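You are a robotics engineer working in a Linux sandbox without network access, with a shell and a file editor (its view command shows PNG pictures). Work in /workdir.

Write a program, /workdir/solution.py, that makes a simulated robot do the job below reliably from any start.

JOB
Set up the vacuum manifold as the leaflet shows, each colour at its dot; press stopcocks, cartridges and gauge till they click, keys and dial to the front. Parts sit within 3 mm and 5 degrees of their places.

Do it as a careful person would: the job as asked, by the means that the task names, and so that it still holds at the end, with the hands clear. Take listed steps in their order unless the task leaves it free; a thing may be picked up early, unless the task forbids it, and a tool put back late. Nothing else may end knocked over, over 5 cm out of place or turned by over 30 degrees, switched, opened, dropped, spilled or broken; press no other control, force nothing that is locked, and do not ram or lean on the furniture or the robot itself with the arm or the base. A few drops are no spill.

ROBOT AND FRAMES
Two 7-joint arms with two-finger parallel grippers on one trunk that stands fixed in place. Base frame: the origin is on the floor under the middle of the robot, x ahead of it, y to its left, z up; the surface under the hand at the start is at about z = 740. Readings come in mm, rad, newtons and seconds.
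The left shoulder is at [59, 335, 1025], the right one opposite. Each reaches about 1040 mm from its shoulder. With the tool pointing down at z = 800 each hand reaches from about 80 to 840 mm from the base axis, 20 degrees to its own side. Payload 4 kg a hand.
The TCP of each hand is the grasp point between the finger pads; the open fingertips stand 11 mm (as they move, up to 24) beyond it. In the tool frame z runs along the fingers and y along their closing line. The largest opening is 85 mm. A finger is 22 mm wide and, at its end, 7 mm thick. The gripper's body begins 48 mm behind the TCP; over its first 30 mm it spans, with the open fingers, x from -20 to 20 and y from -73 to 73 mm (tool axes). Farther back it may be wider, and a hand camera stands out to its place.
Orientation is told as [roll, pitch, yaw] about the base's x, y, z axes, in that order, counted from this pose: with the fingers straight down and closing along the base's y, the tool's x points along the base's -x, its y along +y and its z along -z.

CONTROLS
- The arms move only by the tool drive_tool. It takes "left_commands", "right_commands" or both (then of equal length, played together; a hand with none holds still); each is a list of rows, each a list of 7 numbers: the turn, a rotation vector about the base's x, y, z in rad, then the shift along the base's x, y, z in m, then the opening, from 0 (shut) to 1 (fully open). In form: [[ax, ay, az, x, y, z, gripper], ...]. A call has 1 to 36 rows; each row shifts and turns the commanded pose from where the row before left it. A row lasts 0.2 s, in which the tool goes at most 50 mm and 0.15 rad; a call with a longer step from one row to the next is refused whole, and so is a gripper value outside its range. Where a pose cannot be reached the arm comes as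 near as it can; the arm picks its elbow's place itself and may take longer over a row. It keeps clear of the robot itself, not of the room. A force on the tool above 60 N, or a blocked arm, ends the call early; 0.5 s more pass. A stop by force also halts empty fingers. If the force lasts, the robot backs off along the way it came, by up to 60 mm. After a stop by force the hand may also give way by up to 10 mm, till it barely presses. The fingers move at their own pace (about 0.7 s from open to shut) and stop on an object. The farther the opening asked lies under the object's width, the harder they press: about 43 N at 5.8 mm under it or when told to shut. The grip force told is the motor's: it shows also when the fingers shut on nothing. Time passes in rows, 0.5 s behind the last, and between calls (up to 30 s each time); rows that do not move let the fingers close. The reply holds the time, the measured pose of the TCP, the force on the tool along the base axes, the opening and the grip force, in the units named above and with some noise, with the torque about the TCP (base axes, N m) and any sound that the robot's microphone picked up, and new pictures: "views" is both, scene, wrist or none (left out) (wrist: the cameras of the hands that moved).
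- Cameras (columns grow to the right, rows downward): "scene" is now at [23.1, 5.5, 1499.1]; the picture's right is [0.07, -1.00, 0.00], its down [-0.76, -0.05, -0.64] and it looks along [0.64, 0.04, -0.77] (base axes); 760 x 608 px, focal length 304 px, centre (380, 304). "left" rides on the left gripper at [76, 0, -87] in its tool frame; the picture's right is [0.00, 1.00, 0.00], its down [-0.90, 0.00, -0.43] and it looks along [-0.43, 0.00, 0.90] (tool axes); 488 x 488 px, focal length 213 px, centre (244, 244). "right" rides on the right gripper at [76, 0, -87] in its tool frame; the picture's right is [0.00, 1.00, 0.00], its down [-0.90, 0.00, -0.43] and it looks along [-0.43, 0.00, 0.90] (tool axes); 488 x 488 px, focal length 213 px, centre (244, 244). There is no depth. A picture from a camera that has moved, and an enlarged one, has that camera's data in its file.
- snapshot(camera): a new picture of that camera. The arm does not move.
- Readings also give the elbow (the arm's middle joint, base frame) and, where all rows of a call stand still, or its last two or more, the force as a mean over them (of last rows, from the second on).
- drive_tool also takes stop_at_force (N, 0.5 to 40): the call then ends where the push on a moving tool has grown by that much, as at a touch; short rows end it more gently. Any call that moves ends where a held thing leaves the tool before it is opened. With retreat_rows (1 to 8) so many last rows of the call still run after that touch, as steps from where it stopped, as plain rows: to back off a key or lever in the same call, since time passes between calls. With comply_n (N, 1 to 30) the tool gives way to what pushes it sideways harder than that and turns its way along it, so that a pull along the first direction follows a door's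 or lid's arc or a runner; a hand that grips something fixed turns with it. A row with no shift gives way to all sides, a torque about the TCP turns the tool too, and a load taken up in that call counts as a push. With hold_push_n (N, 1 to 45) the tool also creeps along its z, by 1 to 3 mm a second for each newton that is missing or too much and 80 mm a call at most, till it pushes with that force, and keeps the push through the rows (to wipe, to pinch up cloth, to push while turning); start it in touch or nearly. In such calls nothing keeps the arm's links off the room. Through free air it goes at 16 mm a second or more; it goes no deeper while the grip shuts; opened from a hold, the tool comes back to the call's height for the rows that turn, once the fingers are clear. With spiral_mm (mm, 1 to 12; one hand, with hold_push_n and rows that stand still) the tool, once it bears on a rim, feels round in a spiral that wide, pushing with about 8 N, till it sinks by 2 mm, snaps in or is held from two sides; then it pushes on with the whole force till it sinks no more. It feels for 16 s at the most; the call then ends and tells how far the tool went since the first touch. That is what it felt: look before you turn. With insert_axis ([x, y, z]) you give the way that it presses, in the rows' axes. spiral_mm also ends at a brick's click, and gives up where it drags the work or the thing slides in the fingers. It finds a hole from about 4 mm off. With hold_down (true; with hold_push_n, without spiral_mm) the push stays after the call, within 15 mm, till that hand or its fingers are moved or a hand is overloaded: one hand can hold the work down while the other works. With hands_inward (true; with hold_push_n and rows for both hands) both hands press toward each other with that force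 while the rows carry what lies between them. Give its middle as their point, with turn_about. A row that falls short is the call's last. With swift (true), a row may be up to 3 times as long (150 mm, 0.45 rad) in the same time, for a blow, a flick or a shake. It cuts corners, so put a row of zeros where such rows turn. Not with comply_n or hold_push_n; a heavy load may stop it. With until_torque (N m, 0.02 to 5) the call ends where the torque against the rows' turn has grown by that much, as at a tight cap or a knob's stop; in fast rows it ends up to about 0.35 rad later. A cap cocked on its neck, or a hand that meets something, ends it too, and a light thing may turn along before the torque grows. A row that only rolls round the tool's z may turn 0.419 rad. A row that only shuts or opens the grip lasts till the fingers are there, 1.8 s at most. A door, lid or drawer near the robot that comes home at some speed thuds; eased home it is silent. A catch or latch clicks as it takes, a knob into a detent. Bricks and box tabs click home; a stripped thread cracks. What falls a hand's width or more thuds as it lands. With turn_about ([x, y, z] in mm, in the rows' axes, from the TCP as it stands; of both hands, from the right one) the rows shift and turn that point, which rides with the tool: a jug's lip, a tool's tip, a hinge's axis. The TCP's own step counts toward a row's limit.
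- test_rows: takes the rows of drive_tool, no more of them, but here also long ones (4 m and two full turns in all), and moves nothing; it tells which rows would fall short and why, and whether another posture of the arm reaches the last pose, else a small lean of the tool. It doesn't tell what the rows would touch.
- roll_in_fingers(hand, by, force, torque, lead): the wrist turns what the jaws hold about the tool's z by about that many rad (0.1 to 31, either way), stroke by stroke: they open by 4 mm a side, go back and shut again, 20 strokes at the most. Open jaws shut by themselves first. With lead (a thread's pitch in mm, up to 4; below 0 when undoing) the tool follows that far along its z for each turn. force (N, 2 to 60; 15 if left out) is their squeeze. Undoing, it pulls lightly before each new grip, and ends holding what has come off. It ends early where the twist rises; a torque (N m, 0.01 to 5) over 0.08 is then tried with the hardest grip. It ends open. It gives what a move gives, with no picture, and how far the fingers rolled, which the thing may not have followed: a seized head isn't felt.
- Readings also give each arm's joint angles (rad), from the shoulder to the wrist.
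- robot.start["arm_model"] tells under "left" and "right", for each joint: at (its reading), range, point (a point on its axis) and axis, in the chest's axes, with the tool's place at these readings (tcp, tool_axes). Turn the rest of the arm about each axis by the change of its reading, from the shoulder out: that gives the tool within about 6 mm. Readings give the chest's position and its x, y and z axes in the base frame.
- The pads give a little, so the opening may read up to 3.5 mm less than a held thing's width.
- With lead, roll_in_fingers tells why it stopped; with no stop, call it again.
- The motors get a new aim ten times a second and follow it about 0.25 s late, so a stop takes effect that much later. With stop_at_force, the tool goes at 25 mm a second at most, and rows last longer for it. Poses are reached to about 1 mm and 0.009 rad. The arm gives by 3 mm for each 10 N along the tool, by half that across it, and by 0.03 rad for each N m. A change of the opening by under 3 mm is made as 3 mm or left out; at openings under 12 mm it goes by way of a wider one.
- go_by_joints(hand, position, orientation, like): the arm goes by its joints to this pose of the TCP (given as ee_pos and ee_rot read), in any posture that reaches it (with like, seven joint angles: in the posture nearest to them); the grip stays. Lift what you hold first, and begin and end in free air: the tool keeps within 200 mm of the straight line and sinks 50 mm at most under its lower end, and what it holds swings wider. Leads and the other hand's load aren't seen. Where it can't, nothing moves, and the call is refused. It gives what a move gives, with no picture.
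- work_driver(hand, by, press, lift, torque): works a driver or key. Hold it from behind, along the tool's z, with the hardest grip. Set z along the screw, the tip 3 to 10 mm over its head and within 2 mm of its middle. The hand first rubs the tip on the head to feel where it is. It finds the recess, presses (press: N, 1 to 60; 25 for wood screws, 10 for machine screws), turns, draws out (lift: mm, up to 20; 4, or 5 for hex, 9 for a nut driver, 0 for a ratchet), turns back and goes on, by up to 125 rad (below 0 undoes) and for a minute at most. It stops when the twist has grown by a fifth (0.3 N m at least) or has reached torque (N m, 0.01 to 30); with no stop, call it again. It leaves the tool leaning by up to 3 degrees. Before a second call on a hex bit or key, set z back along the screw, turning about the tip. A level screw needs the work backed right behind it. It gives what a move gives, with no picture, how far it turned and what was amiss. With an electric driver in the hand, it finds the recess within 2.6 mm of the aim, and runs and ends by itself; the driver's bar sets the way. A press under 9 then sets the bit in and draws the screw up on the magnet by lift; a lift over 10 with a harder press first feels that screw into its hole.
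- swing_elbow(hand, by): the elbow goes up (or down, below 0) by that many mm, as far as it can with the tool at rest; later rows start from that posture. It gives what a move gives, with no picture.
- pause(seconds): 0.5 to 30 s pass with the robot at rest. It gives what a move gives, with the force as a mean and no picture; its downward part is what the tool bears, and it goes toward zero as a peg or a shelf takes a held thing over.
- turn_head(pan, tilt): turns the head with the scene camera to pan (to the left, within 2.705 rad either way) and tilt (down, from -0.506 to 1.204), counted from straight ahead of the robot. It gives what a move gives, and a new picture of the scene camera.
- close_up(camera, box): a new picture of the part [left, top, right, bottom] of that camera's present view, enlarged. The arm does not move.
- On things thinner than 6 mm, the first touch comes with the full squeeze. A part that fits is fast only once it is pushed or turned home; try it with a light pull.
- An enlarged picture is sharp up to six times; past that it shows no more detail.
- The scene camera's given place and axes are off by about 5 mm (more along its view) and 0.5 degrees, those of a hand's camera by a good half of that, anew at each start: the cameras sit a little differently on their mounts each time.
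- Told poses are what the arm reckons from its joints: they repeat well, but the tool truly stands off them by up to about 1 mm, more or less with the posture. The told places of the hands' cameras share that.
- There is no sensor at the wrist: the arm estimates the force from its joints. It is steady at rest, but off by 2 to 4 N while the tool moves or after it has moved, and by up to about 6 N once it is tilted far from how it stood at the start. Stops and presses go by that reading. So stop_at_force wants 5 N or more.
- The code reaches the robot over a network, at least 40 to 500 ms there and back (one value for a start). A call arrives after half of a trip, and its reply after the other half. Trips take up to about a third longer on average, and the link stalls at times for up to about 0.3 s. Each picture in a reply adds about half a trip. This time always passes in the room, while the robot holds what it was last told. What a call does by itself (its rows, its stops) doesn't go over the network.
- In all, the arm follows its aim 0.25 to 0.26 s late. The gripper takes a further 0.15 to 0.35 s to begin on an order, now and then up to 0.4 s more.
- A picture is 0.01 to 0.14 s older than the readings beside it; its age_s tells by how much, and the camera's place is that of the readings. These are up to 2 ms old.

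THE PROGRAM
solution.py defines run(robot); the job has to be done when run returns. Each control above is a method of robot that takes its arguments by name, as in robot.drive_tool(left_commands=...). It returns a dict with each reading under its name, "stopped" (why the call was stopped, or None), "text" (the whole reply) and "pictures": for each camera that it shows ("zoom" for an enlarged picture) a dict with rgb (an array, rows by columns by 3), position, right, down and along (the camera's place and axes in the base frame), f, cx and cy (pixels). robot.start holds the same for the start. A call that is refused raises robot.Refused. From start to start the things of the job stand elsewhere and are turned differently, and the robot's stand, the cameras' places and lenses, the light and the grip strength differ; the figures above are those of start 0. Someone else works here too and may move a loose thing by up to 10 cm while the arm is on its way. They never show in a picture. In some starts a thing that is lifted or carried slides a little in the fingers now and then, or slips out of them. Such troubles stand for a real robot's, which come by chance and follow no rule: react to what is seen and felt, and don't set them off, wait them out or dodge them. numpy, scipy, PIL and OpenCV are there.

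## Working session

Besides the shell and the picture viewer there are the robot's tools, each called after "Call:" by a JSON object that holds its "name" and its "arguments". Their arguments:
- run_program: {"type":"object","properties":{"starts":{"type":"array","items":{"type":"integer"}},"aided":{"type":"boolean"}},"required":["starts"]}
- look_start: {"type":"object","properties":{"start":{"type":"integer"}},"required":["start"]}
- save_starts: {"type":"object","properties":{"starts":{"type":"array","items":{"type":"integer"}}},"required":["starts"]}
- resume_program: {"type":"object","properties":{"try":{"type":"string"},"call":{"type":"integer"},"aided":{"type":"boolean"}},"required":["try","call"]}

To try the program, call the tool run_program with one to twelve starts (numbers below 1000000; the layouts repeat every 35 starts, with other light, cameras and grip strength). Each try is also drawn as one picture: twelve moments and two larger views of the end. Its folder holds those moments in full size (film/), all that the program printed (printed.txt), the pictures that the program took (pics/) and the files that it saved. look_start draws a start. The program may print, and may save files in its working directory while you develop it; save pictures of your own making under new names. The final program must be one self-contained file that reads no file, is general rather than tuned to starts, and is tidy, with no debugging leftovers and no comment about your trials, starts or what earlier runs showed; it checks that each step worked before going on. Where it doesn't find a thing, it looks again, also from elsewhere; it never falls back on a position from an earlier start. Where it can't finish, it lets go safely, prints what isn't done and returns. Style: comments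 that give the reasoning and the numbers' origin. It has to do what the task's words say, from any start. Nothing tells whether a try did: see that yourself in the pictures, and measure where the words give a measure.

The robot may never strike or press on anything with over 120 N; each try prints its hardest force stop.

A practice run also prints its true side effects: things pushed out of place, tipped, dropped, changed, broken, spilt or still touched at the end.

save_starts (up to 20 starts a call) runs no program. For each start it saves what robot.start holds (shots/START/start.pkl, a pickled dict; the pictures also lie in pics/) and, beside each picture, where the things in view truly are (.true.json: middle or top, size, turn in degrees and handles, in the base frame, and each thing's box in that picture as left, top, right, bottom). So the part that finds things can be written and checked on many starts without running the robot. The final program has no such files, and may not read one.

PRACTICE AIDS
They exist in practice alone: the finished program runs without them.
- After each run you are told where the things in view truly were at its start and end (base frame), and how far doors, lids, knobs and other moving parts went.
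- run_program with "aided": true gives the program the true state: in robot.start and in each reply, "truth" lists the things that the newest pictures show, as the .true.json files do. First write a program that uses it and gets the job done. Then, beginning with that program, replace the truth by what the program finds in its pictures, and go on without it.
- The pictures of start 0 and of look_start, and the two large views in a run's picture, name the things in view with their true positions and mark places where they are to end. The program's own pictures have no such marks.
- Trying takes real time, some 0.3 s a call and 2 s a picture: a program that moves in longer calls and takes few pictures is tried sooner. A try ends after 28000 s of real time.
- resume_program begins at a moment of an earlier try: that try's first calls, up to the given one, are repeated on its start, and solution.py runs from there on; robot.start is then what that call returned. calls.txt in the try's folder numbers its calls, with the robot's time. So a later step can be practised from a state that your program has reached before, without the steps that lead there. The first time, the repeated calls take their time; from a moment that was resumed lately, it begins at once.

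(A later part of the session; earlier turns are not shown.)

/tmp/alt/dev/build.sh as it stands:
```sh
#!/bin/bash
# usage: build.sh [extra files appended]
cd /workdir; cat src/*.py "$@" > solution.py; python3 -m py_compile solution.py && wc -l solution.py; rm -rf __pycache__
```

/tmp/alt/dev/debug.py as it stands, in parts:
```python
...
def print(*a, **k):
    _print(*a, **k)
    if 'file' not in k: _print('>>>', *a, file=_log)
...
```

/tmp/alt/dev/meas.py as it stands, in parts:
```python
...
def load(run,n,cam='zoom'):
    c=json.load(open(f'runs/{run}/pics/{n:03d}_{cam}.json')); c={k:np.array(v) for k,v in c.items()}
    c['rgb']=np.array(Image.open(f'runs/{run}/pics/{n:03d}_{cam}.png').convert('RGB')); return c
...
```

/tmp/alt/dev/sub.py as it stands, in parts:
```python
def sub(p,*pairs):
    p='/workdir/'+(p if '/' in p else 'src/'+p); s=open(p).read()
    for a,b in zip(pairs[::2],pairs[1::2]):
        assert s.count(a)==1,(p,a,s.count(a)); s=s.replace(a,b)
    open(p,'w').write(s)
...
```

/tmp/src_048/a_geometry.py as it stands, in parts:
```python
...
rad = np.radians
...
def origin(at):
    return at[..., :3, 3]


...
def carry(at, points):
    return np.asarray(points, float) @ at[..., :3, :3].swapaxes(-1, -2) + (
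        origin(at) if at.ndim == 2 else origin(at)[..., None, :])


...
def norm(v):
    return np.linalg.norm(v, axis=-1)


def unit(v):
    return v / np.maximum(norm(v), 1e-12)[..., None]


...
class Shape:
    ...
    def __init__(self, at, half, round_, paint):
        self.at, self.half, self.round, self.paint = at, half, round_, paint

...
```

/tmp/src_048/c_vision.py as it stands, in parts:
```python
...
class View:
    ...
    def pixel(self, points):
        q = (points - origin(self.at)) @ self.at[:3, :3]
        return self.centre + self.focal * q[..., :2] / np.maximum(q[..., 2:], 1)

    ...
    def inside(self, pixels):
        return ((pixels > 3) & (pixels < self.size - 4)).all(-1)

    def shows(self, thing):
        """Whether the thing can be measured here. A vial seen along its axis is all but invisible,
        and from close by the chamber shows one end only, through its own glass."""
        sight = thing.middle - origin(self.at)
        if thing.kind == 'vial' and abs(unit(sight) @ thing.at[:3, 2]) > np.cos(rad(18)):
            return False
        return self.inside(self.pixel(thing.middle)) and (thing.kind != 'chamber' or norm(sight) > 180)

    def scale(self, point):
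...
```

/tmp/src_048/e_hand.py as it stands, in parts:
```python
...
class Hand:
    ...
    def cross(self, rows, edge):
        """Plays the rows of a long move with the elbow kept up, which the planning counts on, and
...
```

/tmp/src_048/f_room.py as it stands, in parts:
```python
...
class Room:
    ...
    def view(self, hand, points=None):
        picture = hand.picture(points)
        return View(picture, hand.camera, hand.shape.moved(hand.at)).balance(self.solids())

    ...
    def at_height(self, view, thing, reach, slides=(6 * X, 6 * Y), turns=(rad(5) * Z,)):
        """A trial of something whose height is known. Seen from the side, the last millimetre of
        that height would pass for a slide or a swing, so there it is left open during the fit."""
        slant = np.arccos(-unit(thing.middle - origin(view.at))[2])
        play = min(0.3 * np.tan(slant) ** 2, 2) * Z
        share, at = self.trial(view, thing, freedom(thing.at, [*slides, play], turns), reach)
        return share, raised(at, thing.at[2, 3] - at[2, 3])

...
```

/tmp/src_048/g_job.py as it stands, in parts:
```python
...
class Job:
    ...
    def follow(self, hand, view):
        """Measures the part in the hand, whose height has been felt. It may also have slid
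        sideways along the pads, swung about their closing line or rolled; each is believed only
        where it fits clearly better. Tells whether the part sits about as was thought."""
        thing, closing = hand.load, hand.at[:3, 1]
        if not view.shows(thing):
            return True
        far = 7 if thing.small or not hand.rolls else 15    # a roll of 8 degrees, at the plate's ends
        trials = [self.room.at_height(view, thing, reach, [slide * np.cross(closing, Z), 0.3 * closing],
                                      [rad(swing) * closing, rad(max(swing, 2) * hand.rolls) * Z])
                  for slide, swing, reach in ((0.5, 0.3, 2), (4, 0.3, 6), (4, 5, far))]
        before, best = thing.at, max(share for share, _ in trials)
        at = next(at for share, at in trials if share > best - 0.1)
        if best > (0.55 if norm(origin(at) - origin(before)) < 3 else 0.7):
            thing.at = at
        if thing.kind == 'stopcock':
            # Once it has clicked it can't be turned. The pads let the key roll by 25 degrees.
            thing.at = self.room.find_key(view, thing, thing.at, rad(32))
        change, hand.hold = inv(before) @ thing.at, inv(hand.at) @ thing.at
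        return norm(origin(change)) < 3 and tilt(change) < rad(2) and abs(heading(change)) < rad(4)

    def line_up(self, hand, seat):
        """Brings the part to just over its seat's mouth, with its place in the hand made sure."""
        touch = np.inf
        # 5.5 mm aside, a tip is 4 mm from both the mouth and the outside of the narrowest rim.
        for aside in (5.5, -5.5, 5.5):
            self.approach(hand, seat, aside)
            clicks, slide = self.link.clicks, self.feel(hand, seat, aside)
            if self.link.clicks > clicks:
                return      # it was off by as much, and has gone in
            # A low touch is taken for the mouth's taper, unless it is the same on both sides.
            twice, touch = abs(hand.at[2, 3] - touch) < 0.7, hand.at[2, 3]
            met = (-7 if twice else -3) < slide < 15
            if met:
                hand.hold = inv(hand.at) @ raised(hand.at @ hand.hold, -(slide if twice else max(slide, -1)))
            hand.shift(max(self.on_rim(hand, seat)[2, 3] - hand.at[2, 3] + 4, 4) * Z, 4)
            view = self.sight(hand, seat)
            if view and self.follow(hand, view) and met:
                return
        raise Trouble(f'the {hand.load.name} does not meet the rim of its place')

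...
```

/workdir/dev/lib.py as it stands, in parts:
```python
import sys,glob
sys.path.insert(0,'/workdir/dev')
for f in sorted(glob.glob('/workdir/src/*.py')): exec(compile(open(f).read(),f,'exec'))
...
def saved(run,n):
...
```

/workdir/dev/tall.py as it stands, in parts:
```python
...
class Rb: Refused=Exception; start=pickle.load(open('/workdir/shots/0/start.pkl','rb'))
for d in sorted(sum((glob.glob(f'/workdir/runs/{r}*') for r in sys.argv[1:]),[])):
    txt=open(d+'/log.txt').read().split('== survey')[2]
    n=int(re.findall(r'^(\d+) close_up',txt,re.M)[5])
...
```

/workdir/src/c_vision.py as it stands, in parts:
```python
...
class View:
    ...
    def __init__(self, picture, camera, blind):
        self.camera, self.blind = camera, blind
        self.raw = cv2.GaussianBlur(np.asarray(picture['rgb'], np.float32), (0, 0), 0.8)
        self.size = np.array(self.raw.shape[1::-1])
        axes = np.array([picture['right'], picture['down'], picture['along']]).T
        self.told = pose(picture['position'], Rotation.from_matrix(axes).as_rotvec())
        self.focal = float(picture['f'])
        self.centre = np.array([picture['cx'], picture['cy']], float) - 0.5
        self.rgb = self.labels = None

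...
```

View /tmp/m.png

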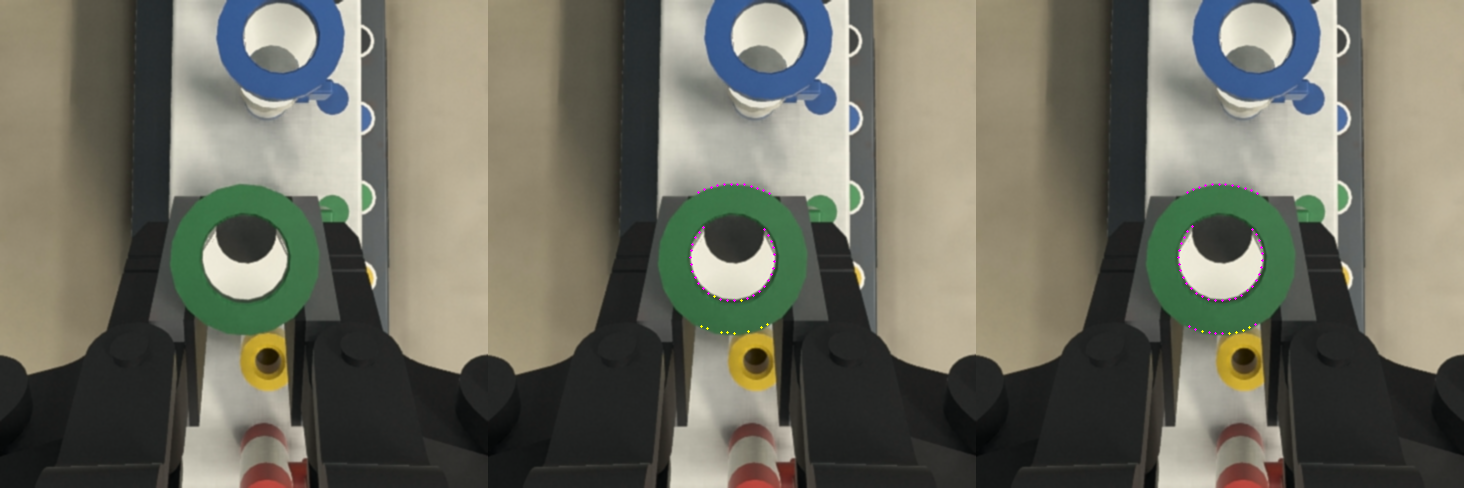

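```bash
cd /workdir && cat > /tmp/fo.py <<'EOF'
import sys,re,glob,pickle; sys.path.insert(0,'/workdir/dev')
from lib import *
import collections
N=collections.Counter()
for d in sorted(sum((glob.glob(f'/workdir/runs/{r}*') for r in sys.argv[1:]),[])):
    L=open(d+'/log.txt').read().split('\n'); call=0; infeel=False; i=0
    while i<len(L):
        l=L[i]
        m=re.match(r'(\d+) (close_up|snapshot)',l)
        if m: call=int(m[1])
        if l.startswith('=='): infeel=l.startswith('== feel'); side=l.split()[2] if infeel else None
        ms=[re.match(r'   fit (.*?) q([\d.]+) d \[(.*?)\] \[(.*?)\].*err \[(.*?)\] yaw (\S+) tilt (\d+)/(\d+)',x) for x in L[i:i+3]]
        if infeel and len(ms)==3 and all(ms) and len({m[1] for m in ms})==1 and not ms[0][1].endswith(('base',)):
            name=ms[0][1]; q=[float(m[2]) for m in ms]; k=next(j for j in range(3) if q[j]>max(q)-0.1)
            dd=np.array(ms[k][3].split(),float); used=max(q)>(0.55 if norm(dd)<3 else 0.7)
            kind=name.split()[-1]; N[kind,k if used else -1]+=1
            te=[int(m[7]) for m in ms]; tt=int(ms[0][8])
            chosen=te[k] if used else te[0]
            if (k>0 and used) or abs(chosen-tt)>=3:
                st=pickle.load(open(f'{d}/ov/{call:03d}.pkl','rb'))
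                names=[t.name for t in saved.__globals__['Room'].__init__.__globals__.get('_names',[])] 
                if 'names0' not in globals(): names0=[t.name for t in saved(d.split('/')[-1],call)[1].things]
                at=st['things'][names0.index(name)][0]; eye=st['picture']['position']
                ang=np.degrees(np.arccos(unit(eye-carry(at,40*Z))@at[:3,2]))
                print(d[-11:],call,name,f'ang {ang:.0f} k{k if used else -1}',q,'tilt',te,'true',tt,'d',dd[:2],'err',[m[5].split()[:2] for m in (ms[0],ms[k])], 'BAD' if abs(chosen-tt)>=3 else '')
            i+=3; infeel=False; continue
        i+=1
print(sorted(N.items()))
EOF
python3 /tmp/fo.py 046 047 048 | sed "s/'//g" | cut -c1-170
```

```text
046_start47 364 blue stopcock ang 38 k2 [0.62, 0.62, 0.85] tilt [1, 1, 2] true 0 d [ 0.5 -0. ] err [[2., 2.2], [1.9, 2.]] 
046_start47 392 blue stopcock ang 34 k2 [0.59, 0.59, 0.71] tilt [0, 0, 3] true 2 d [ 0.2 -1. ] err [[3.9, 0.6], [2.3, 0.3]] 
046_start48 230 red stopcock ang 33 k1 [0.38, 0.65, 0.71] tilt [0, 0, 4] true 3 d [-0.3  3.5] err [[2.7, 0.2], [1.2, 3.6]] BAD
046_start48 235 red stopcock ang 35 k1 [0.54, 0.61, 0.66] tilt [0, 0, 4] true 3 d [-0.7 -0.1] err [[0.8, 3.1], [0.8, 3.1]] BAD
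046_start48 241 red stopcock ang 34 k2 [0.53, 0.5, 0.67] tilt [0, 0, 4] true 3 d [-0. -2.] err [[0.4, 2.8], [0.4, 2.]] 
046_start50 484 blue stopcock ang 86 k0 [0.87, 0.87, 0.85] tilt [0, 0, 2] true 3 d [-0.1 -0. ] err [[-1.5, 0.4], [-1.5, 0.4]] BAD
046_start52 233 plate ang 42 k1 [0.4, 0.79, 0.86] tilt [0, 0, 0] true 0 d [0.5 1.5] err [[0.9, -1.9], [1.3, -0.6]] 
046_start53 496 green cartridge ang 5 k1 [0.72, 0.74, 0.82] tilt [0, 0, 6] true 0 d [-0.5  0.3] err [[-1.8, 0.7], [-1.9, 0.8]] 
046_start53 625 red cartridge ang 87 k1 [0.3, 0.62, 0.63] tilt [0, 0, 0] true 0 d [ 0.4 -0.3] err [[0.4, -0.2], [0.4, -0.2]] 
046_start77 213 plate ang 61 k1 [0.28, 0.88, 0.88] tilt [0, 0, 0] true 1 d [-0.9 -1. ] err [[2.6, 0.9], [1.6, -0.]] 
047_start50 315 yellow stopcock ang 33 k2 [0.68, 0.68, 0.81] tilt [0, 0, 1] true 0 d [ 0.2 -0.1] err [[-1.2, -0.9], [-0., -1.]] 
047_start72 606 green cartridge ang 73 k0 [0.94, 0.95, 0.96] tilt [0, 0, 2] true 6 d [ 1.4 -0.8] err [[0.7, -0.1], [0.7, -0.1]] BAD
047_start73 305 green stopcock ang 79 k0 [0.55, 0.53, 0.59] tilt [0, 0, 0] true 6 d [ 0.2 -0.6] err [[0.6, -2.1], [0.6, -2.1]] BAD
047_start73 344 green stopcock ang 79 k-1 [0.32, 0.45, 0.69] tilt [0, 0, 15] true 16 d [ 2.5 -6.9] err [[-0.4, 0.6], [0.5, -1.8]] BAD
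047_start73 351 green stopcock ang 79 k2 [0.37, 0.53, 0.77] tilt [0, 0, 14] true 16 d [ 1.2 -5.4] err [[0.3, -0.2], [0.9, -1.9]] 
047_start73 361 green stopcock ang 93 k0 [0.81, 0.85, 0.89] tilt [0, 0, 2] true 3 d [0.1 0.6] err [[-1.3, -2.5], [-1.3, -2.5]] BAD
047_start79 204 plate ang 16 k0 [0.77, 0.78, 0.81] tilt [0, 0, 1] true 3 d [ 0.6 -0.6] err [[-1.3, -1.], [-1.3, -1.]] BAD
048_start85 233 red stopcock ang 33 k2 [0.6, 0.66, 0.81] tilt [0, 0, 2] true 1 d [0.4 0.4] err [[1.5, -2.2], [-0., -1.5]] 
048_start86 297 yellow stopcock ang 33 k1 [0.47, 0.48, 0.57] tilt [1, 0, 1] true 1 d [0.5 0.9] err [[1.7, -0.2], [1.8, -0.2]] 
048_start87 210 plate ang 42 k2 [0.33, 0.45, 0.85] tilt [0, 0, 0] true 0 d [0.2 1.5] err [[-1.1, -2.9], [-0.7, -1.4]] 
048_start87 217 plate ang 42 k0 [0.75, 0.76, 0.78] tilt [0, 0, 2] true 3 d [0.4 0.4] err [[-0.3, -0.9], [-0.3, -0.9]] BAD
048_start88 202 plate ang 25 k2 [0.73, 0.73, 0.86] tilt [0, 0, 7] true 6 d [ 2.7 -0.2] err [[-1.3, -0.6], [-0.3, -0.6]] 
048_start88 209 plate ang 33 k2 [0.68, 0.68, 0.82] tilt [0, 0, 4] true 6 d [-1.2  0. ] err [[0.5, -1.2], [0.3, -1.2]] 
048_start88 216 plate ang 28 k2 [0.66, 0.65, 0.77] tilt [1, 1, 7] true 6 d [2.5 0.1] err [[-1.2, -1.6], [-0.3, -1.6]] 
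048_start88 224 plate ang 36 k2 [0.63, 0.63, 0.81] tilt [0, 0, 8] true 6 d [2.8 0.1] err [[-1.1, -1.3], [-0., -1.3]] 
048_start88 233 plate ang 44 k0 [0.73, 0.73, 0.82] tilt [0, 0, 4] true 6 d [ 0. -0.] err [[1.2, -0.9], [1.2, -0.9]] BAD
048_start88 576 green cartridge ang 5 k2 [0.68, 0.68, 0.78] tilt [0, 0, 7] true 0 d [-0.3  7.4] err [[-0.5, -1.8], [-0.6, 1.9]] BAD
048_start88 581 green cartridge ang 1 k0 [0.81, 0.81, 0.78] tilt [0, 0, 5] true 7 d [-0.1  0.2] err [[-1.3, 2.5], [-1.3, 2.5]] BAD
048_start88 596 green cartridge ang 1 k0 [0.76, 0.74, 0.79] tilt [1, 1, 5] true 7 d [0.  0.1] err [[-1.3, 2.5], [-1.3, 2.5]] BAD
048_start88 601 green cartridge ang 1 k0 [0.7, 0.7, 0.79] tilt [0, 0, 7] true 7 d [ 0.3 -0.2] err [[-1.5, 1.5], [-1.5, 1.5]] BAD
048_start88 617 green cartridge ang 1 k0 [0.63, 0.63, 0.65] tilt [0, 0, 4] true 7 d [-0.4  0.2] err [[-4.2, -1.2], [-4.2, -1.2]] BAD
048_start88 636 green cartridge ang 1 k0 [0.61, 0.61, 0.66] tilt [0, 0, 3] true 7 d [-0.2 -0.3] err [[-2.2, 1.4], [-2.2, 1.4]] BAD
048_start88 695 green cartridge ang 12 k2 [0.53, 0.59, 0.74] tilt [1, 0, 7] true 2 d [ 0.7 -9. ] err [[-0.7, 0.], [-0.4, -3.9]] BAD
048_start88 702 green cartridge ang 7 k0 [0.84, 0.84, 0.85] tilt [0, 0, 5] true 4 d [-0.1  0. ] err [[-1., -3.8], [-1., -3.8]] BAD
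048_start88 797 green cartridge ang 7 k0 [0.68, 0.68, 0.7] tilt [0, 0, 1] true 6 d [0.3 0. ] err [[2.5, -0.8], [2.5, -0.8]] BAD
048_start88 894 green cartridge ang 7 k0 [0.56, 0.56, 0.53] tilt [0, 0, 0] true 8 d [0.5 0.2] err [[3.9, -1.9], [3.9, -1.9]] BAD
[((cartridge, -1), 32), ((cartridge, 0), 93), ((cartridge, 1), 2), ((cartridge, 2), 2), ((plate, 0), 29), ((plate, 1), 2), ((plate, 2), 5), ((stopcock, -1), 3), ((stopcoc
```

```bash
cd /workdir && python3 - <<'EOF'
exec(open('/workdir/dev/sub.py').read())
sub('c_vision.py','''    def shows(self, thing):
        """Whether the thing can be measured here. A vial seen along its axis is all but invisible,
        and from close by the chamber shows one end only, through its own glass."""
        sight = thing.middle - origin(self.at)
        if thing.kind == 'vial' and abs(unit(sight) @ thing.at[:3, 2]) > np.cos(rad(18)):
            return False
        return self.inside(self.pixel(thing.middle)) and (thing.kind != 'chamber' or norm(sight) > 180)
''','''    def end_on(self, thing):
        """Whether a slim part is seen so nearly along its axis that little but its top shows."""
        return thing.small and abs(unit(thing.middle - origin(self.at)) @ thing.at[:3, 2]) > np.cos(rad(18))

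    def shows(self, thing):
        """Whether the thing can be measured here. A vial seen end on is all but invisible, and
        from close by the chamber shows one end only, through its own glass."""
        if thing.kind == 'vial' and self.end_on(thing):
            return False
        far = norm(thing.middle - origin(self.at)) > 180
        return self.inside(self.pixel(thing.middle)) and (thing.kind != 'chamber' or far)
''')
sub('g_job.py','''        trials = [self.room.at_height(view, thing, reach, [slide * np.cross(closing, Z), 0.3 * closing],
                                      [rad(swing) * closing, rad(max(swing, 2) * hand.rolls) * Z])
                  for slide, swing, reach in ((0.5, 0.3, 2), (4, 0.3, 6), (4, 5, far))]
''','''        loose = 0.3 if view.end_on(thing) else 5            # its top alone doesn't tell of a swing
        trials = [self.room.at_height(view, thing, reach, [slide * np.cross(closing, Z), 0.3 * closing],
                                      [rad(swing) * closing, rad(max(swing, 2) * hand.rolls) * Z])
                  for slide, swing, reach in ((0.5, 0.3, 2), (4, 0.3, 6), (4, loose, far))]
''')
EOF
awk 'length>110' src/*.py; dev/sum.sh 048_start83; n=$(grep -n "does not go to its place" runs/048_start83/log.txt | head -1 | cut -d: -f1); sed -n "$((n-32)),$((n+12))p" runs/048_start83/log.txt | sed 's/ q \[[^]]*\]//' | cut -c1-165
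```

```text
--- /workdir/runs/048_start83
 1 758:== install blue stopcock
 2 761:   plan right cost 8.2 width (13.6, 21) spot (0, 0, 25.8) lean 0 relay [469. -62. 748.] tilt 0
 1 785:   plan right cost 6.0 width (13.6, 21) spot (0, 0, 25.8) lean 0 relay [469. -62. 748.] tilt 0
 1 858:>>> the blue stopcock does not go to its place held like this
 1 860:   plan right cost 6.0 width (13.6, 18.5) spot (0, 0, 12) lean 0 relay [466. -63. 748.] tilt 0
 1 1021:== install black cartridge
 1 1102:== push_home black cartridge
 1 1133:== install blue cartridge
 1 1215:== push_home blue cartridge
 1 1324:== install yellow cartridge
 1 1404:== push_home yellow cartridge
 1 1432:== install red cartridge
 1 1513:>>> the manifold is set up
368 t747 r drive 1 [ 0.7 -0.2 -0.3] at [466.0, -62.4, 818.0] F [0.5, -1.2, 0.6] w 18.5 0.1
369 t748 r drive 1 [-0.6 -0.2 -0.5] at [465.1, -62.3, 816.9] F [-0.6, -0.3, 0.7] w 18.5 0.1
370 t750 r drive 7 [  0.   0. -32.] at [465.0, -62.9, 784.6] F [-0.6, -1.0, 1.1] w 18.5 0.1
371 t752 r drive 1 [0. 0. 0.] at [465.2, -62.7, 784.9] F [-0.6, -0.9, 1.1] w 13.5 41.9
372 close_up {'camera': 'right', 'box': [160, 196, 322, 358]}
   fit blue stopcock q0.75 d [-0.6 -0.2  0.1] [ 0.  -0.   0.7] at [464.6 -62.9 748.6] 55.2 | err [-2.2  0.2 -0.1] yaw -0.8 tilt 0/1
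373 t754 r drive 3 [ 0.  0. 12.] at [465.0, -63.1, 797.0] F [-0.7, -0.6, -0.9] w 13.5 41.7
== plan blue stopcock cpu111
   plan right cost 3.0 width (13.6, 18.5) spot (0, 0, 12) lean 0 direct
== approach right cpu111
374 t758 r drive 14 [-37.5  89.3  33.8] at [428.2, 26.8, 830.8] F [-0.3, -0.6, 1.3] w 13.5 41.7
375 t761 r drive 12 [-57.1  84.1  81.2] at [370.9, 111.3, 911.5] F [0.6, -0.7, 1.9] w 13.5 42.1
376 t762 r drive 3 [-5.9  6.9 -2. ] at [364.7, 118.0, 909.8] F [-0.1, -1.6, 1.0] w 13.5 41.3
377 close_up {'camera': 'right', 'box': [158, 172, 320, 334]}
   fit plate q0.78 d [-1.  -1.1  0. ] [ 0.   0.  -0.5] at [376.7 123.9 819. ] -170.1 | err [-1.3 -0.1  0. ] yaw -0.1 tilt 0/0
   search plate 21 0.24 [376.7 125.  819. ]
   fit plate q0.73 d [ 0.  -1.2  0. ] [ 0.   0.  -2.1] at [376.7 123.8 819. ] -170.3 | err [-1.3 -0.2  0. ] yaw -0.3 tilt 0/0
== feel right cpu112
   rim [363.5 116.3 881.4]
378 t764 r drive 1 [-1.3 -1.7  0. ] at [363.8, 116.1, 910.0] F [-0.1, -0.6, 1.1] w 13.5 41.8
379 t768 r drive 16 [  0.    0.  -40.6] at [363.5, 116.0, 880.7] F [-0.3, -1.1, 2.6] w 13.5 41.6 stopped in row 14 (right hand): the force on the tool changed by as 
   rim [362.5 121.7 880.7]
380 t769 r drive 2 [0. 0. 4.] at [363.5, 116.2, 884.7] F [-0.6, -1.5, 0.1] w 13.5 41.9
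381 close_up {'camera': 'right', 'box': [157, 176, 319, 338]}
   fit plate q0.53 d [0.4 0.3 0. ] [0.  0.  0.1] at [377.1 124.2 819. ] -170.0 | err [-0.9  0.2  0.1] yaw -0.0 tilt 0/0
   search plate 21 0.21 [377.7 124.9 819. ]
   fit plate q0.55 d [-0.6 -0.7  0. ] [0.  0.  0.2] at [377.1 124.2 819. ] -170.0 | err [-0.9  0.2  0.1] yaw 0.0 tilt 0/0
   fit blue stopcock q0.43 d [ 0.1 -0.5  0.1] [ 0.   0.  -2.2] at [364.2 115.4 849.1] -172.2 | err [1.6 0.5 0.4] yaw -20.2 tilt 0/1
   fit blue stopcock q0.43 d [ 0.2 -0.5  0.1] [-0.  -0.  -3.2] at [364.3 115.4 849.1] -173.1 | err [1.7 0.4 0.3] yaw -21.1 tilt 0/1
   fit blue stopcock q0.48 d [ 0.2 -0.7  0.1] [ -0.3  -0.  -10. ] at [364.3 115.3 849.1] -179.9 | err [2.2 0.4 0.3] yaw -27.9 tilt 0/1
   key blue stopcock held turn 17.2 to -152.8 | err [-0.2  0.5  0.3] yaw -0.8 tilt 0/1
== approach right cpu113
>>> the blue stopcock does not go to its place held like this
== plan blue stopcock cpu113
   plan right cost 6.0 width (13.6, 18.5) spot (0, 0, 12) lean 0 relay [466. -63. 748.] tilt 0
== approach right cpu113
382 t774 r drive 12 [ 46.1 -62.4 -36.6] at [409.3, 53.1, 847.7] F [-0.3, -1.5, 1.5] w 13.5 41.9
383 t777 r drive 11 [ 34.9 -66.2 -41.8] at [443.6, -12.6, 806.3] F [0.3, -0.1, 0.8] w 13.5 42.0
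384 t780 r drive 9 [ 17.7 -47.5  -0. ] at [462.5, -60.1, 807.1] F [-1.5, 0.0, 0.1] w 13.5 41.9
385 close_up {'camera': 'right', 'box': [125, 155, 327, 357]}
   fit rack q0.73 d [-0.6  1.2  0. ] [0.  0.  0.2] at [ 506.  -153.7  740. ] -65.9 
   search rack 21 0.02 [ 511.6 -152.9  740. ]
== feel right cpu113
   rim [461.2 -59.  791.2]
386 t781 r drive 1 [-1.3  1.2  0. ] at [460.9, -58.9, 806.5] F [0.4, -0.5, 0.7] w 13.5 41.5
```

```bash
cd /workdir && sed -n 431,560p runs/048_start88/log.txt | sed 's/ q \[[^]]*\]//' | grep -v -E "search|close_up|snapshot" | cut -c1-150 | head -100
```

```text
== install plate cpu79
== pick plate cpu79
== plan plate cpu79
   plan left cost 4.5 width (13, 21) spot (13.799999999999997, 0, 18.8) lean 15 direct
187 t390 l drive 13 [137.4 163.3 -33.8] at [740.2, 402.4, 853.2] F [-0.6, 1.5, -1.5] w 21.3 0.0
   fit plate q0.99 d [ 0.3 -2.3 -0. ] [ 0.   0.  -0.3] at [790.5 499.9 740. ] -80.6 | err [-0.5 -1.1  0. ] yaw 0.4 tilt 0/0
== plan plate cpu79
   plan left cost 4.5 width (13, 21) spot (13.799999999999997, 0, 18.8) lean 15 direct
189 t392 l drive 8 [ 49.5  83.4 -48.7] at [790.3, 486.4, 804.3] F [-0.2, 0.2, -1.1] w 21.3 0.1
   fit plate q0.91 d [0.5 0.1 0. ] [0.  0.  0.1] at [791.  500.1 740. ] -80.5 | err [ 0.  -0.9  0. ] yaw 0.5 tilt 0/0
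191 t394 l drive 4 [  0.   0. -19.] at [790.0, 486.2, 784.8] F [-0.6, 0.2, 0.6] w 21.3 0.0
192 t396 l drive 1 [0. 0. 0.] at [790.0, 486.1, 785.1] F [-0.6, -0.5, 1.3] w 13.5 37.4
   fit plate q0.92 d [-0.   0.2 -0. ] [-0.   0.  -0.1] at [791.  500.5 740. ] -80.6 | err [-0.  -1.5  0. ] yaw 0.4 tilt 0/0
194 t397 l drive 2 [ 0.  0. 10.] at [790.0, 486.0, 795.5] F [0.3, 0.4, -3.1] w 13.5 36.3
== plan plate cpu80
   plan left cost 0.1 width (13, 21) spot (13.799999999999997, 0, 18.8) lean 15 direct
== approach left cpu80
195 t405 l drive 36 [-236.8 -405.6  104. ] at [552.9, 80.8, 899.3] F [0.3, -0.4, -3.6] w 13.5 36.7
   fit base q0.85 d [-0.2 -0.3 -0. ] [ 0.   0.  -0.2] at [652.9 190.2 740. ] -89.4 | err [-1.  -0.8  0.5] yaw -0.4 tilt 0/0
197 t408 l drive 9 [102.5  95.7 -15.2] at [656.0, 176.5, 883.2] F [-0.1, -0.3, -2.2] w 13.5 37.1
== feel left cpu80
   rim [655.2 176.2 869.1]
199 t409 l drive 1 [-0.8 -0.2  0. ] at [655.1, 176.4, 884.1] F [0.3, 0.2, -3.1] w 13.5 36.7
200 t412 l drive 14 [  0.   0. -27.] at [655.5, 175.6, 867.0] F [-1.3, -1.3, 0.7] w 13.5 37.4 stopped in row 13 (left hand): the force on the tool cha
   rim [649.7 176.2 868.1]
201 t413 l drive 2 [0.  0.  5.1] at [654.6, 176.5, 871.8] F [0.9, 0.6, -2.8] w 13.5 37.0
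   fit plate q0.73 d [-0.1 -0.2 -0. ] [ 0.  -0.1 -0. ] at [657.7 190.4 827.7] -89.7 | err [-1.3 -0.6  0.8] yaw 0.3 tilt 0/6
   fit plate q0.73 d [-0.1 -0.2 -0. ] [ 0.  -0.1 -0. ] at [657.7 190.4 827.7] -89.7 | err [-1.3 -0.6  0.8] yaw 0.3 tilt 0/6
   fit plate q0.86 d [ 2.7 -0.2 -0. ] [ 0.  -7.2 -0.1] at [660.5 190.4 827.7] -89.7 | err [-0.3 -0.6  0.6] yaw 0.3 tilt 7/6
== approach left cpu81
203 t417 l drive 8 [-51.6 -96.3  27.7] at [603.6, 80.3, 899.9] F [0.4, -0.4, -3.5] w 13.5 36.5
   fit base q0.75 d [0.2 0.1 0. ] [0.  0.  0.2] at [653.1 190.3 740. ] -89.2 | err [-0.8 -0.7  0.5] yaw -0.2 tilt 0/0
   fit base q0.77 d [-0.6 -4.5  0. ] [ 0.   0.  -1.2] at [653.2 189.7 740. ] -89.2 | err [-0.6 -1.3  0.5] yaw -0.2 tilt 0/0
205 t420 l drive 8 [ 43.5  96.1 -16.4] at [647.2, 176.3, 882.7] F [-0.5, -0.4, -2.9] w 13.5 37.0
== feel left cpu82
   rim [647.5 175.8 868.5]
207 t423 l drive 13 [  0.    0.  -26.2] at [647.9, 176.1, 867.4] F [-0.2, 0.4, -1.1] w 13.5 36.5 stopped in row 12 (left hand): the force on the tool 
   rim [653.  175.9 867.4]
208 t424 l drive 2 [0. 0. 4.] at [647.0, 176.0, 871.3] F [0.7, 0.3, -3.0] w 13.5 37.0
   fit plate q0.68 d [ 0.1 -0.  -0. ] [-0.   0.2  0. ] at [647.6 189.8 827.9] -89.5 | err [ 0.5 -1.2  1.9] yaw 0.5 tilt 0/6
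   fit plate q0.68 d [ 0.1 -0.  -0. ] [-0.   0.2  0. ] at [647.6 189.8 827.9] -89.5 | err [ 0.6 -1.2  1.9] yaw 0.5 tilt 0/6
   fit plate q0.82 d [-1.2  0.  -0.1] [-0.   4.2  0.1] at [646.3 189.8 827.8] -89.4 | err [ 0.3 -1.2  1.8] yaw 0.6 tilt 4/6
== approach left cpu83
210 t428 l drive 9 [-93.6 103.7  28.2] at [552.9, 279.6, 899.2] F [0.2, 0.5, -2.5] w 13.5 36.7
   fit base q0.92 d [ 0.7  0.  -0. ] [ 0.  0. -0.] at [654.  189.7 740. ] -89.2 | err [ 0.1 -1.3  0.5] yaw -0.2 tilt 0/0
212 t431 l drive 10 [ 103.6 -103.7  -16.8] at [657.1, 175.9, 882.3] F [-0.1, 0.2, -2.6] w 13.5 37.0
== feel left cpu83
   rim [657.2 175.9 867.4]
214 t434 l drive 13 [  0.    0.  -26.9] at [657.1, 175.7, 867.1] F [0.3, 0.7, -0.9] w 13.5 36.7 stopped in row 11 (left hand): the force on the tool c
   rim [651.7 175.8 867.1]
215 t435 l drive 2 [0. 0. 4.] at [656.5, 175.6, 870.5] F [1.0, 1.1, -4.3] w 13.5 37.0
   fit plate q0.66 d [-0.1  0.1 -0. ] [ 0.  -0.1 -0. ] at [658.8 189.3 827.3] -89.4 | err [-1.2 -1.6  1.3] yaw -0.4 tilt 1/6
   fit plate q0.65 d [-0.2  0.1 -0. ] [ 0. -0. -0.] at [658.8 189.3 827.3] -89.4 | err [-1.3 -1.6  1.3] yaw -0.4 tilt 1/6
   fit plate q0.77 d [ 2.5  0.1 -0. ] [ 0.  -6.7  0.1] at [661.4 189.3 827.3] -89.3 | err [-0.3 -1.6  1.2] yaw -0.3 tilt 7/6
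>>> the plate does not meet the rim of its place
== plan plate cpu84
   plan left cost 0.0 width (13, 21) spot (13.799999999999997, 0, 18.8) lean 5 direct
== approach left cpu84
217 t439 l drive 9 [-52.4 104.1  29.1] at [604.0, 280.1, 899.4] F [-0.5, 0.8, -2.9] w 13.5 36.5
   fit base q0.80 d [ 0.2  0.2 -0. ] [ 0.   0.  -0.2] at [654.2 189.9 740. ] -89.4 | err [ 0.3 -1.1  0.5] yaw -0.4 tilt 0/0
   fit base q0.78 d [-1.8  1.2 -0. ] [0.  0.  4.3] at [654.1 189.9 740. ] -89.4 | err [ 0.3 -1.1  0.5] yaw -0.4 tilt 0/0
219 t442 l drive 9 [  55.8 -104.3  -17. ] at [660.3, 175.0, 882.8] F [-0.7, 0.8, -3.0] w 13.5 37.3
== feel left cpu85
   rim [659.9 176.  867.4]
221 t443 l drive 1 [-0.3  1.   0. ] at [660.4, 176.1, 883.4] F [-0.7, 1.0, -3.3] w 13.5 36.7
222 t446 l drive 14 [  0.   0. -28.] at [660.8, 175.8, 867.4] F [-0.3, -0.2, -1.1] w 13.5 36.8 stopped in row 11 (left hand): the force on the tool ch
   rim [654.4 175.9 867.4]
223 t447 l drive 2 [0. 0. 4.] at [660.5, 176.6, 871.9] F [-0.8, -0.5, -3.4] w 13.5 37.0
   fit plate q0.63 d [-0.1  0.1 -0.1] [ 0.  -0.1  0.2] at [659.9 190.6 828.4] -89.3 | err [-1.1 -1.3  1.4] yaw -0.3 tilt 0/6
   fit plate q0.63 d [-0.1  0.1 -0.1] [ 0.  -0.1  0.2] at [659.9 190.6 828.4] -89.3 | err [-1.1 -1.3  1.4] yaw -0.3 tilt 0/6
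   fit plate q0.81 d [ 2.8  0.1 -0.1] [ 0.  -7.9  0.4] at [662.8 190.7 828.4] -89.2 | err [-0.  -1.3  1.3] yaw -0.2 tilt 8/6
== approach left cpu85
225 t450 l drive 8 [-56.2 -96.7  27.7] at [604.1, 79.6, 898.8] F [-0.5, 0.7, -3.1] w 13.5 36.8
   fit base q0.62 d [-1.1  0.1  0. ] [0.  0.  0.6] at [653. 190. 740.] -88.9 | err [-0.8 -0.9  0.5] yaw 0.1 tilt 0/0
   fit base q0.61 d [-0.   0.2  0. ] [0.  0.  2.2] at [653.1 190.1 740. ] -88.8 | err [-0.7 -0.9  0.5] yaw 0.2 tilt 0/0
227 t453 l drive 8 [ 47.9  96.1 -16.5] at [651.9, 175.6, 883.5] F [-1.3, -0.1, -2.0] w 13.5 36.8
== feel left cpu86
   rim [651.  175.9 867.3]
229 t454 l drive 1 [-0.9  0.2  0. ] at [651.3, 176.6, 882.8] F [0.4, 0.2, -1.5] w 13.5 36.5
230 t455 l drive 1 [-0.3 -0.8  0.7] at [650.6, 175.2, 883.0] F [0.1, -0.4, -2.1] w 13.5 36.6
231 t458 l drive 14 [  0.    0.  -27.7] at [651.0, 175.3, 867.1] F [-2.0, -0.6, -2.1] w 13.5 36.8 stopped in row 12 (left hand): the force on the tool
   rim [656.5 176.  867.1]
232 t459 l drive 2 [0. 0. 4.] at [650.8, 175.0, 871.6] F [0.9, 0.8, -2.7] w 13.5 37.3
   fit plate q0.73 d [ 0.  -0.  -0.2] [-0.   0.2  0. ] at [647.1 189.1 828.3] -88.7 | err [ 1.2 -0.9  1.3] yaw 0.3 tilt 0/6
   fit plate q0.73 d [ 0.  -0.  -0.2] [-0.   0.2  0. ] at [647.1 189.1 828.3] -88.7 | err [ 1.2 -0.9  1.3] yaw 0.3 tilt 0/6
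   fit plate q0.82 d [-1.7 -0.1 -0.3] [-0.   4.  -0.1] at [645.4 189.1 828.3] -88.8 | err [ 0.4 -0.9  1.2] yaw 0.2 tilt 4/6
== enter left cpu87
   rim [656.3 176.  867.1]
234 t461 l drive 1 [ 5.5  0.9 -1.5] at [656.0, 176.8, 869.5] F [-0.6, -1.0, -2.7] w 13.5 37.0
235 t462 l drive 1 [ 0.3 -0.8  0.6] at [656.1, 175.2, 870.5] F [-1.0, -0.5, -1.7] w 13.5 36.8
236 t463 l drive 1 [ 0.2  0.8 -0.4] at [656.9, 176.7, 870.5] F [-0.2, -0.1, -2.7] w 13.5 37.1
237 t465 l drive 12 [  0.    0.  -20.4] at [657.1, 176.3, 866.5] F [-0.2, 0.0, -0.9] w 13.5 37.3 stopped in row 7 (left hand): the force on the tool c
== wiggle cpu87
238 t469 l drive 18 [  0.   0. -12.] at [658.4, 176.0, 863.5] F [-1.6, 0.9, 11.8] w 13.5 36.5
239 t470 l drive 2 [0. 0. 9.] at [657.0, 175.9, 863.7] F [0.8, 0.3, -0.3] w 13.5 37.1
240 t471 l drive 1 [0. 0. 0.] at [656.8, 175.8, 863.7] F [-0.1, 0.0, -0.3] w 20.8 0.1
241 t472 l drive 2 [ 0.   0.  21.1] at [656.5, 176.2, 884.7] F [-0.1, 0.3, -2.2] w 20.8 0.1
== check plate cpu87
242 t477 l drive 18 [-103.5   13.9   48.3] at [553.0, 190.4, 933.5] F [0.2, -0.6, -0.3] w 20.8 0.1
   fit base q0.74 d [ 0.5 -0.2 -0. ] [ 0.   0.  -0.4] at [653.5 189.8 740. ] -89.3 | err [-0.3 -1.2  0.5] yaw -0.3 tilt 0/0
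```

```bash
cd /workdir && python3 - <<'EOF'
exec(open('/workdir/dev/sub.py').read())
sub('g_job.py','''            if view and self.follow(hand, view) and met:
                return
''','''            # Set on one wall alone, the plate may swing at each touch; it is just levelled again.
            if view and (self.follow(hand, view) or hand.load is self.room.plate) and met:
                return
''')
EOF
awk 'length>110' src/*.py; dev/build.sh dev/debug.py && rm -rf /tmp/src_049 && cp -r src /tmp/src_049; python3 /tmp/st.py 047 048 2>&1 | tail -5 | cut -c1-200
```

```text
2319 solution.py
False 28 0.49 0.75 [-0.7 -0.5 -0.5 -0.2 -0.2 -0.2 -0.1  0.   0.   0.   0.   0.1  0.4  0.4
  0.5  0.5  0.5  0.6  0.6  0.7  0.9  0.9  1.1  1.4  1.8  1.8  1.9  2. ]
True 17 0.1 0.92 [-1.4 -0.9 -0.8 -0.6 -0.6 -0.6 -0.4 -0.1  0.   0.   0.1  0.4  0.6  1.1
  1.4  1.6  1.9]
[]
```

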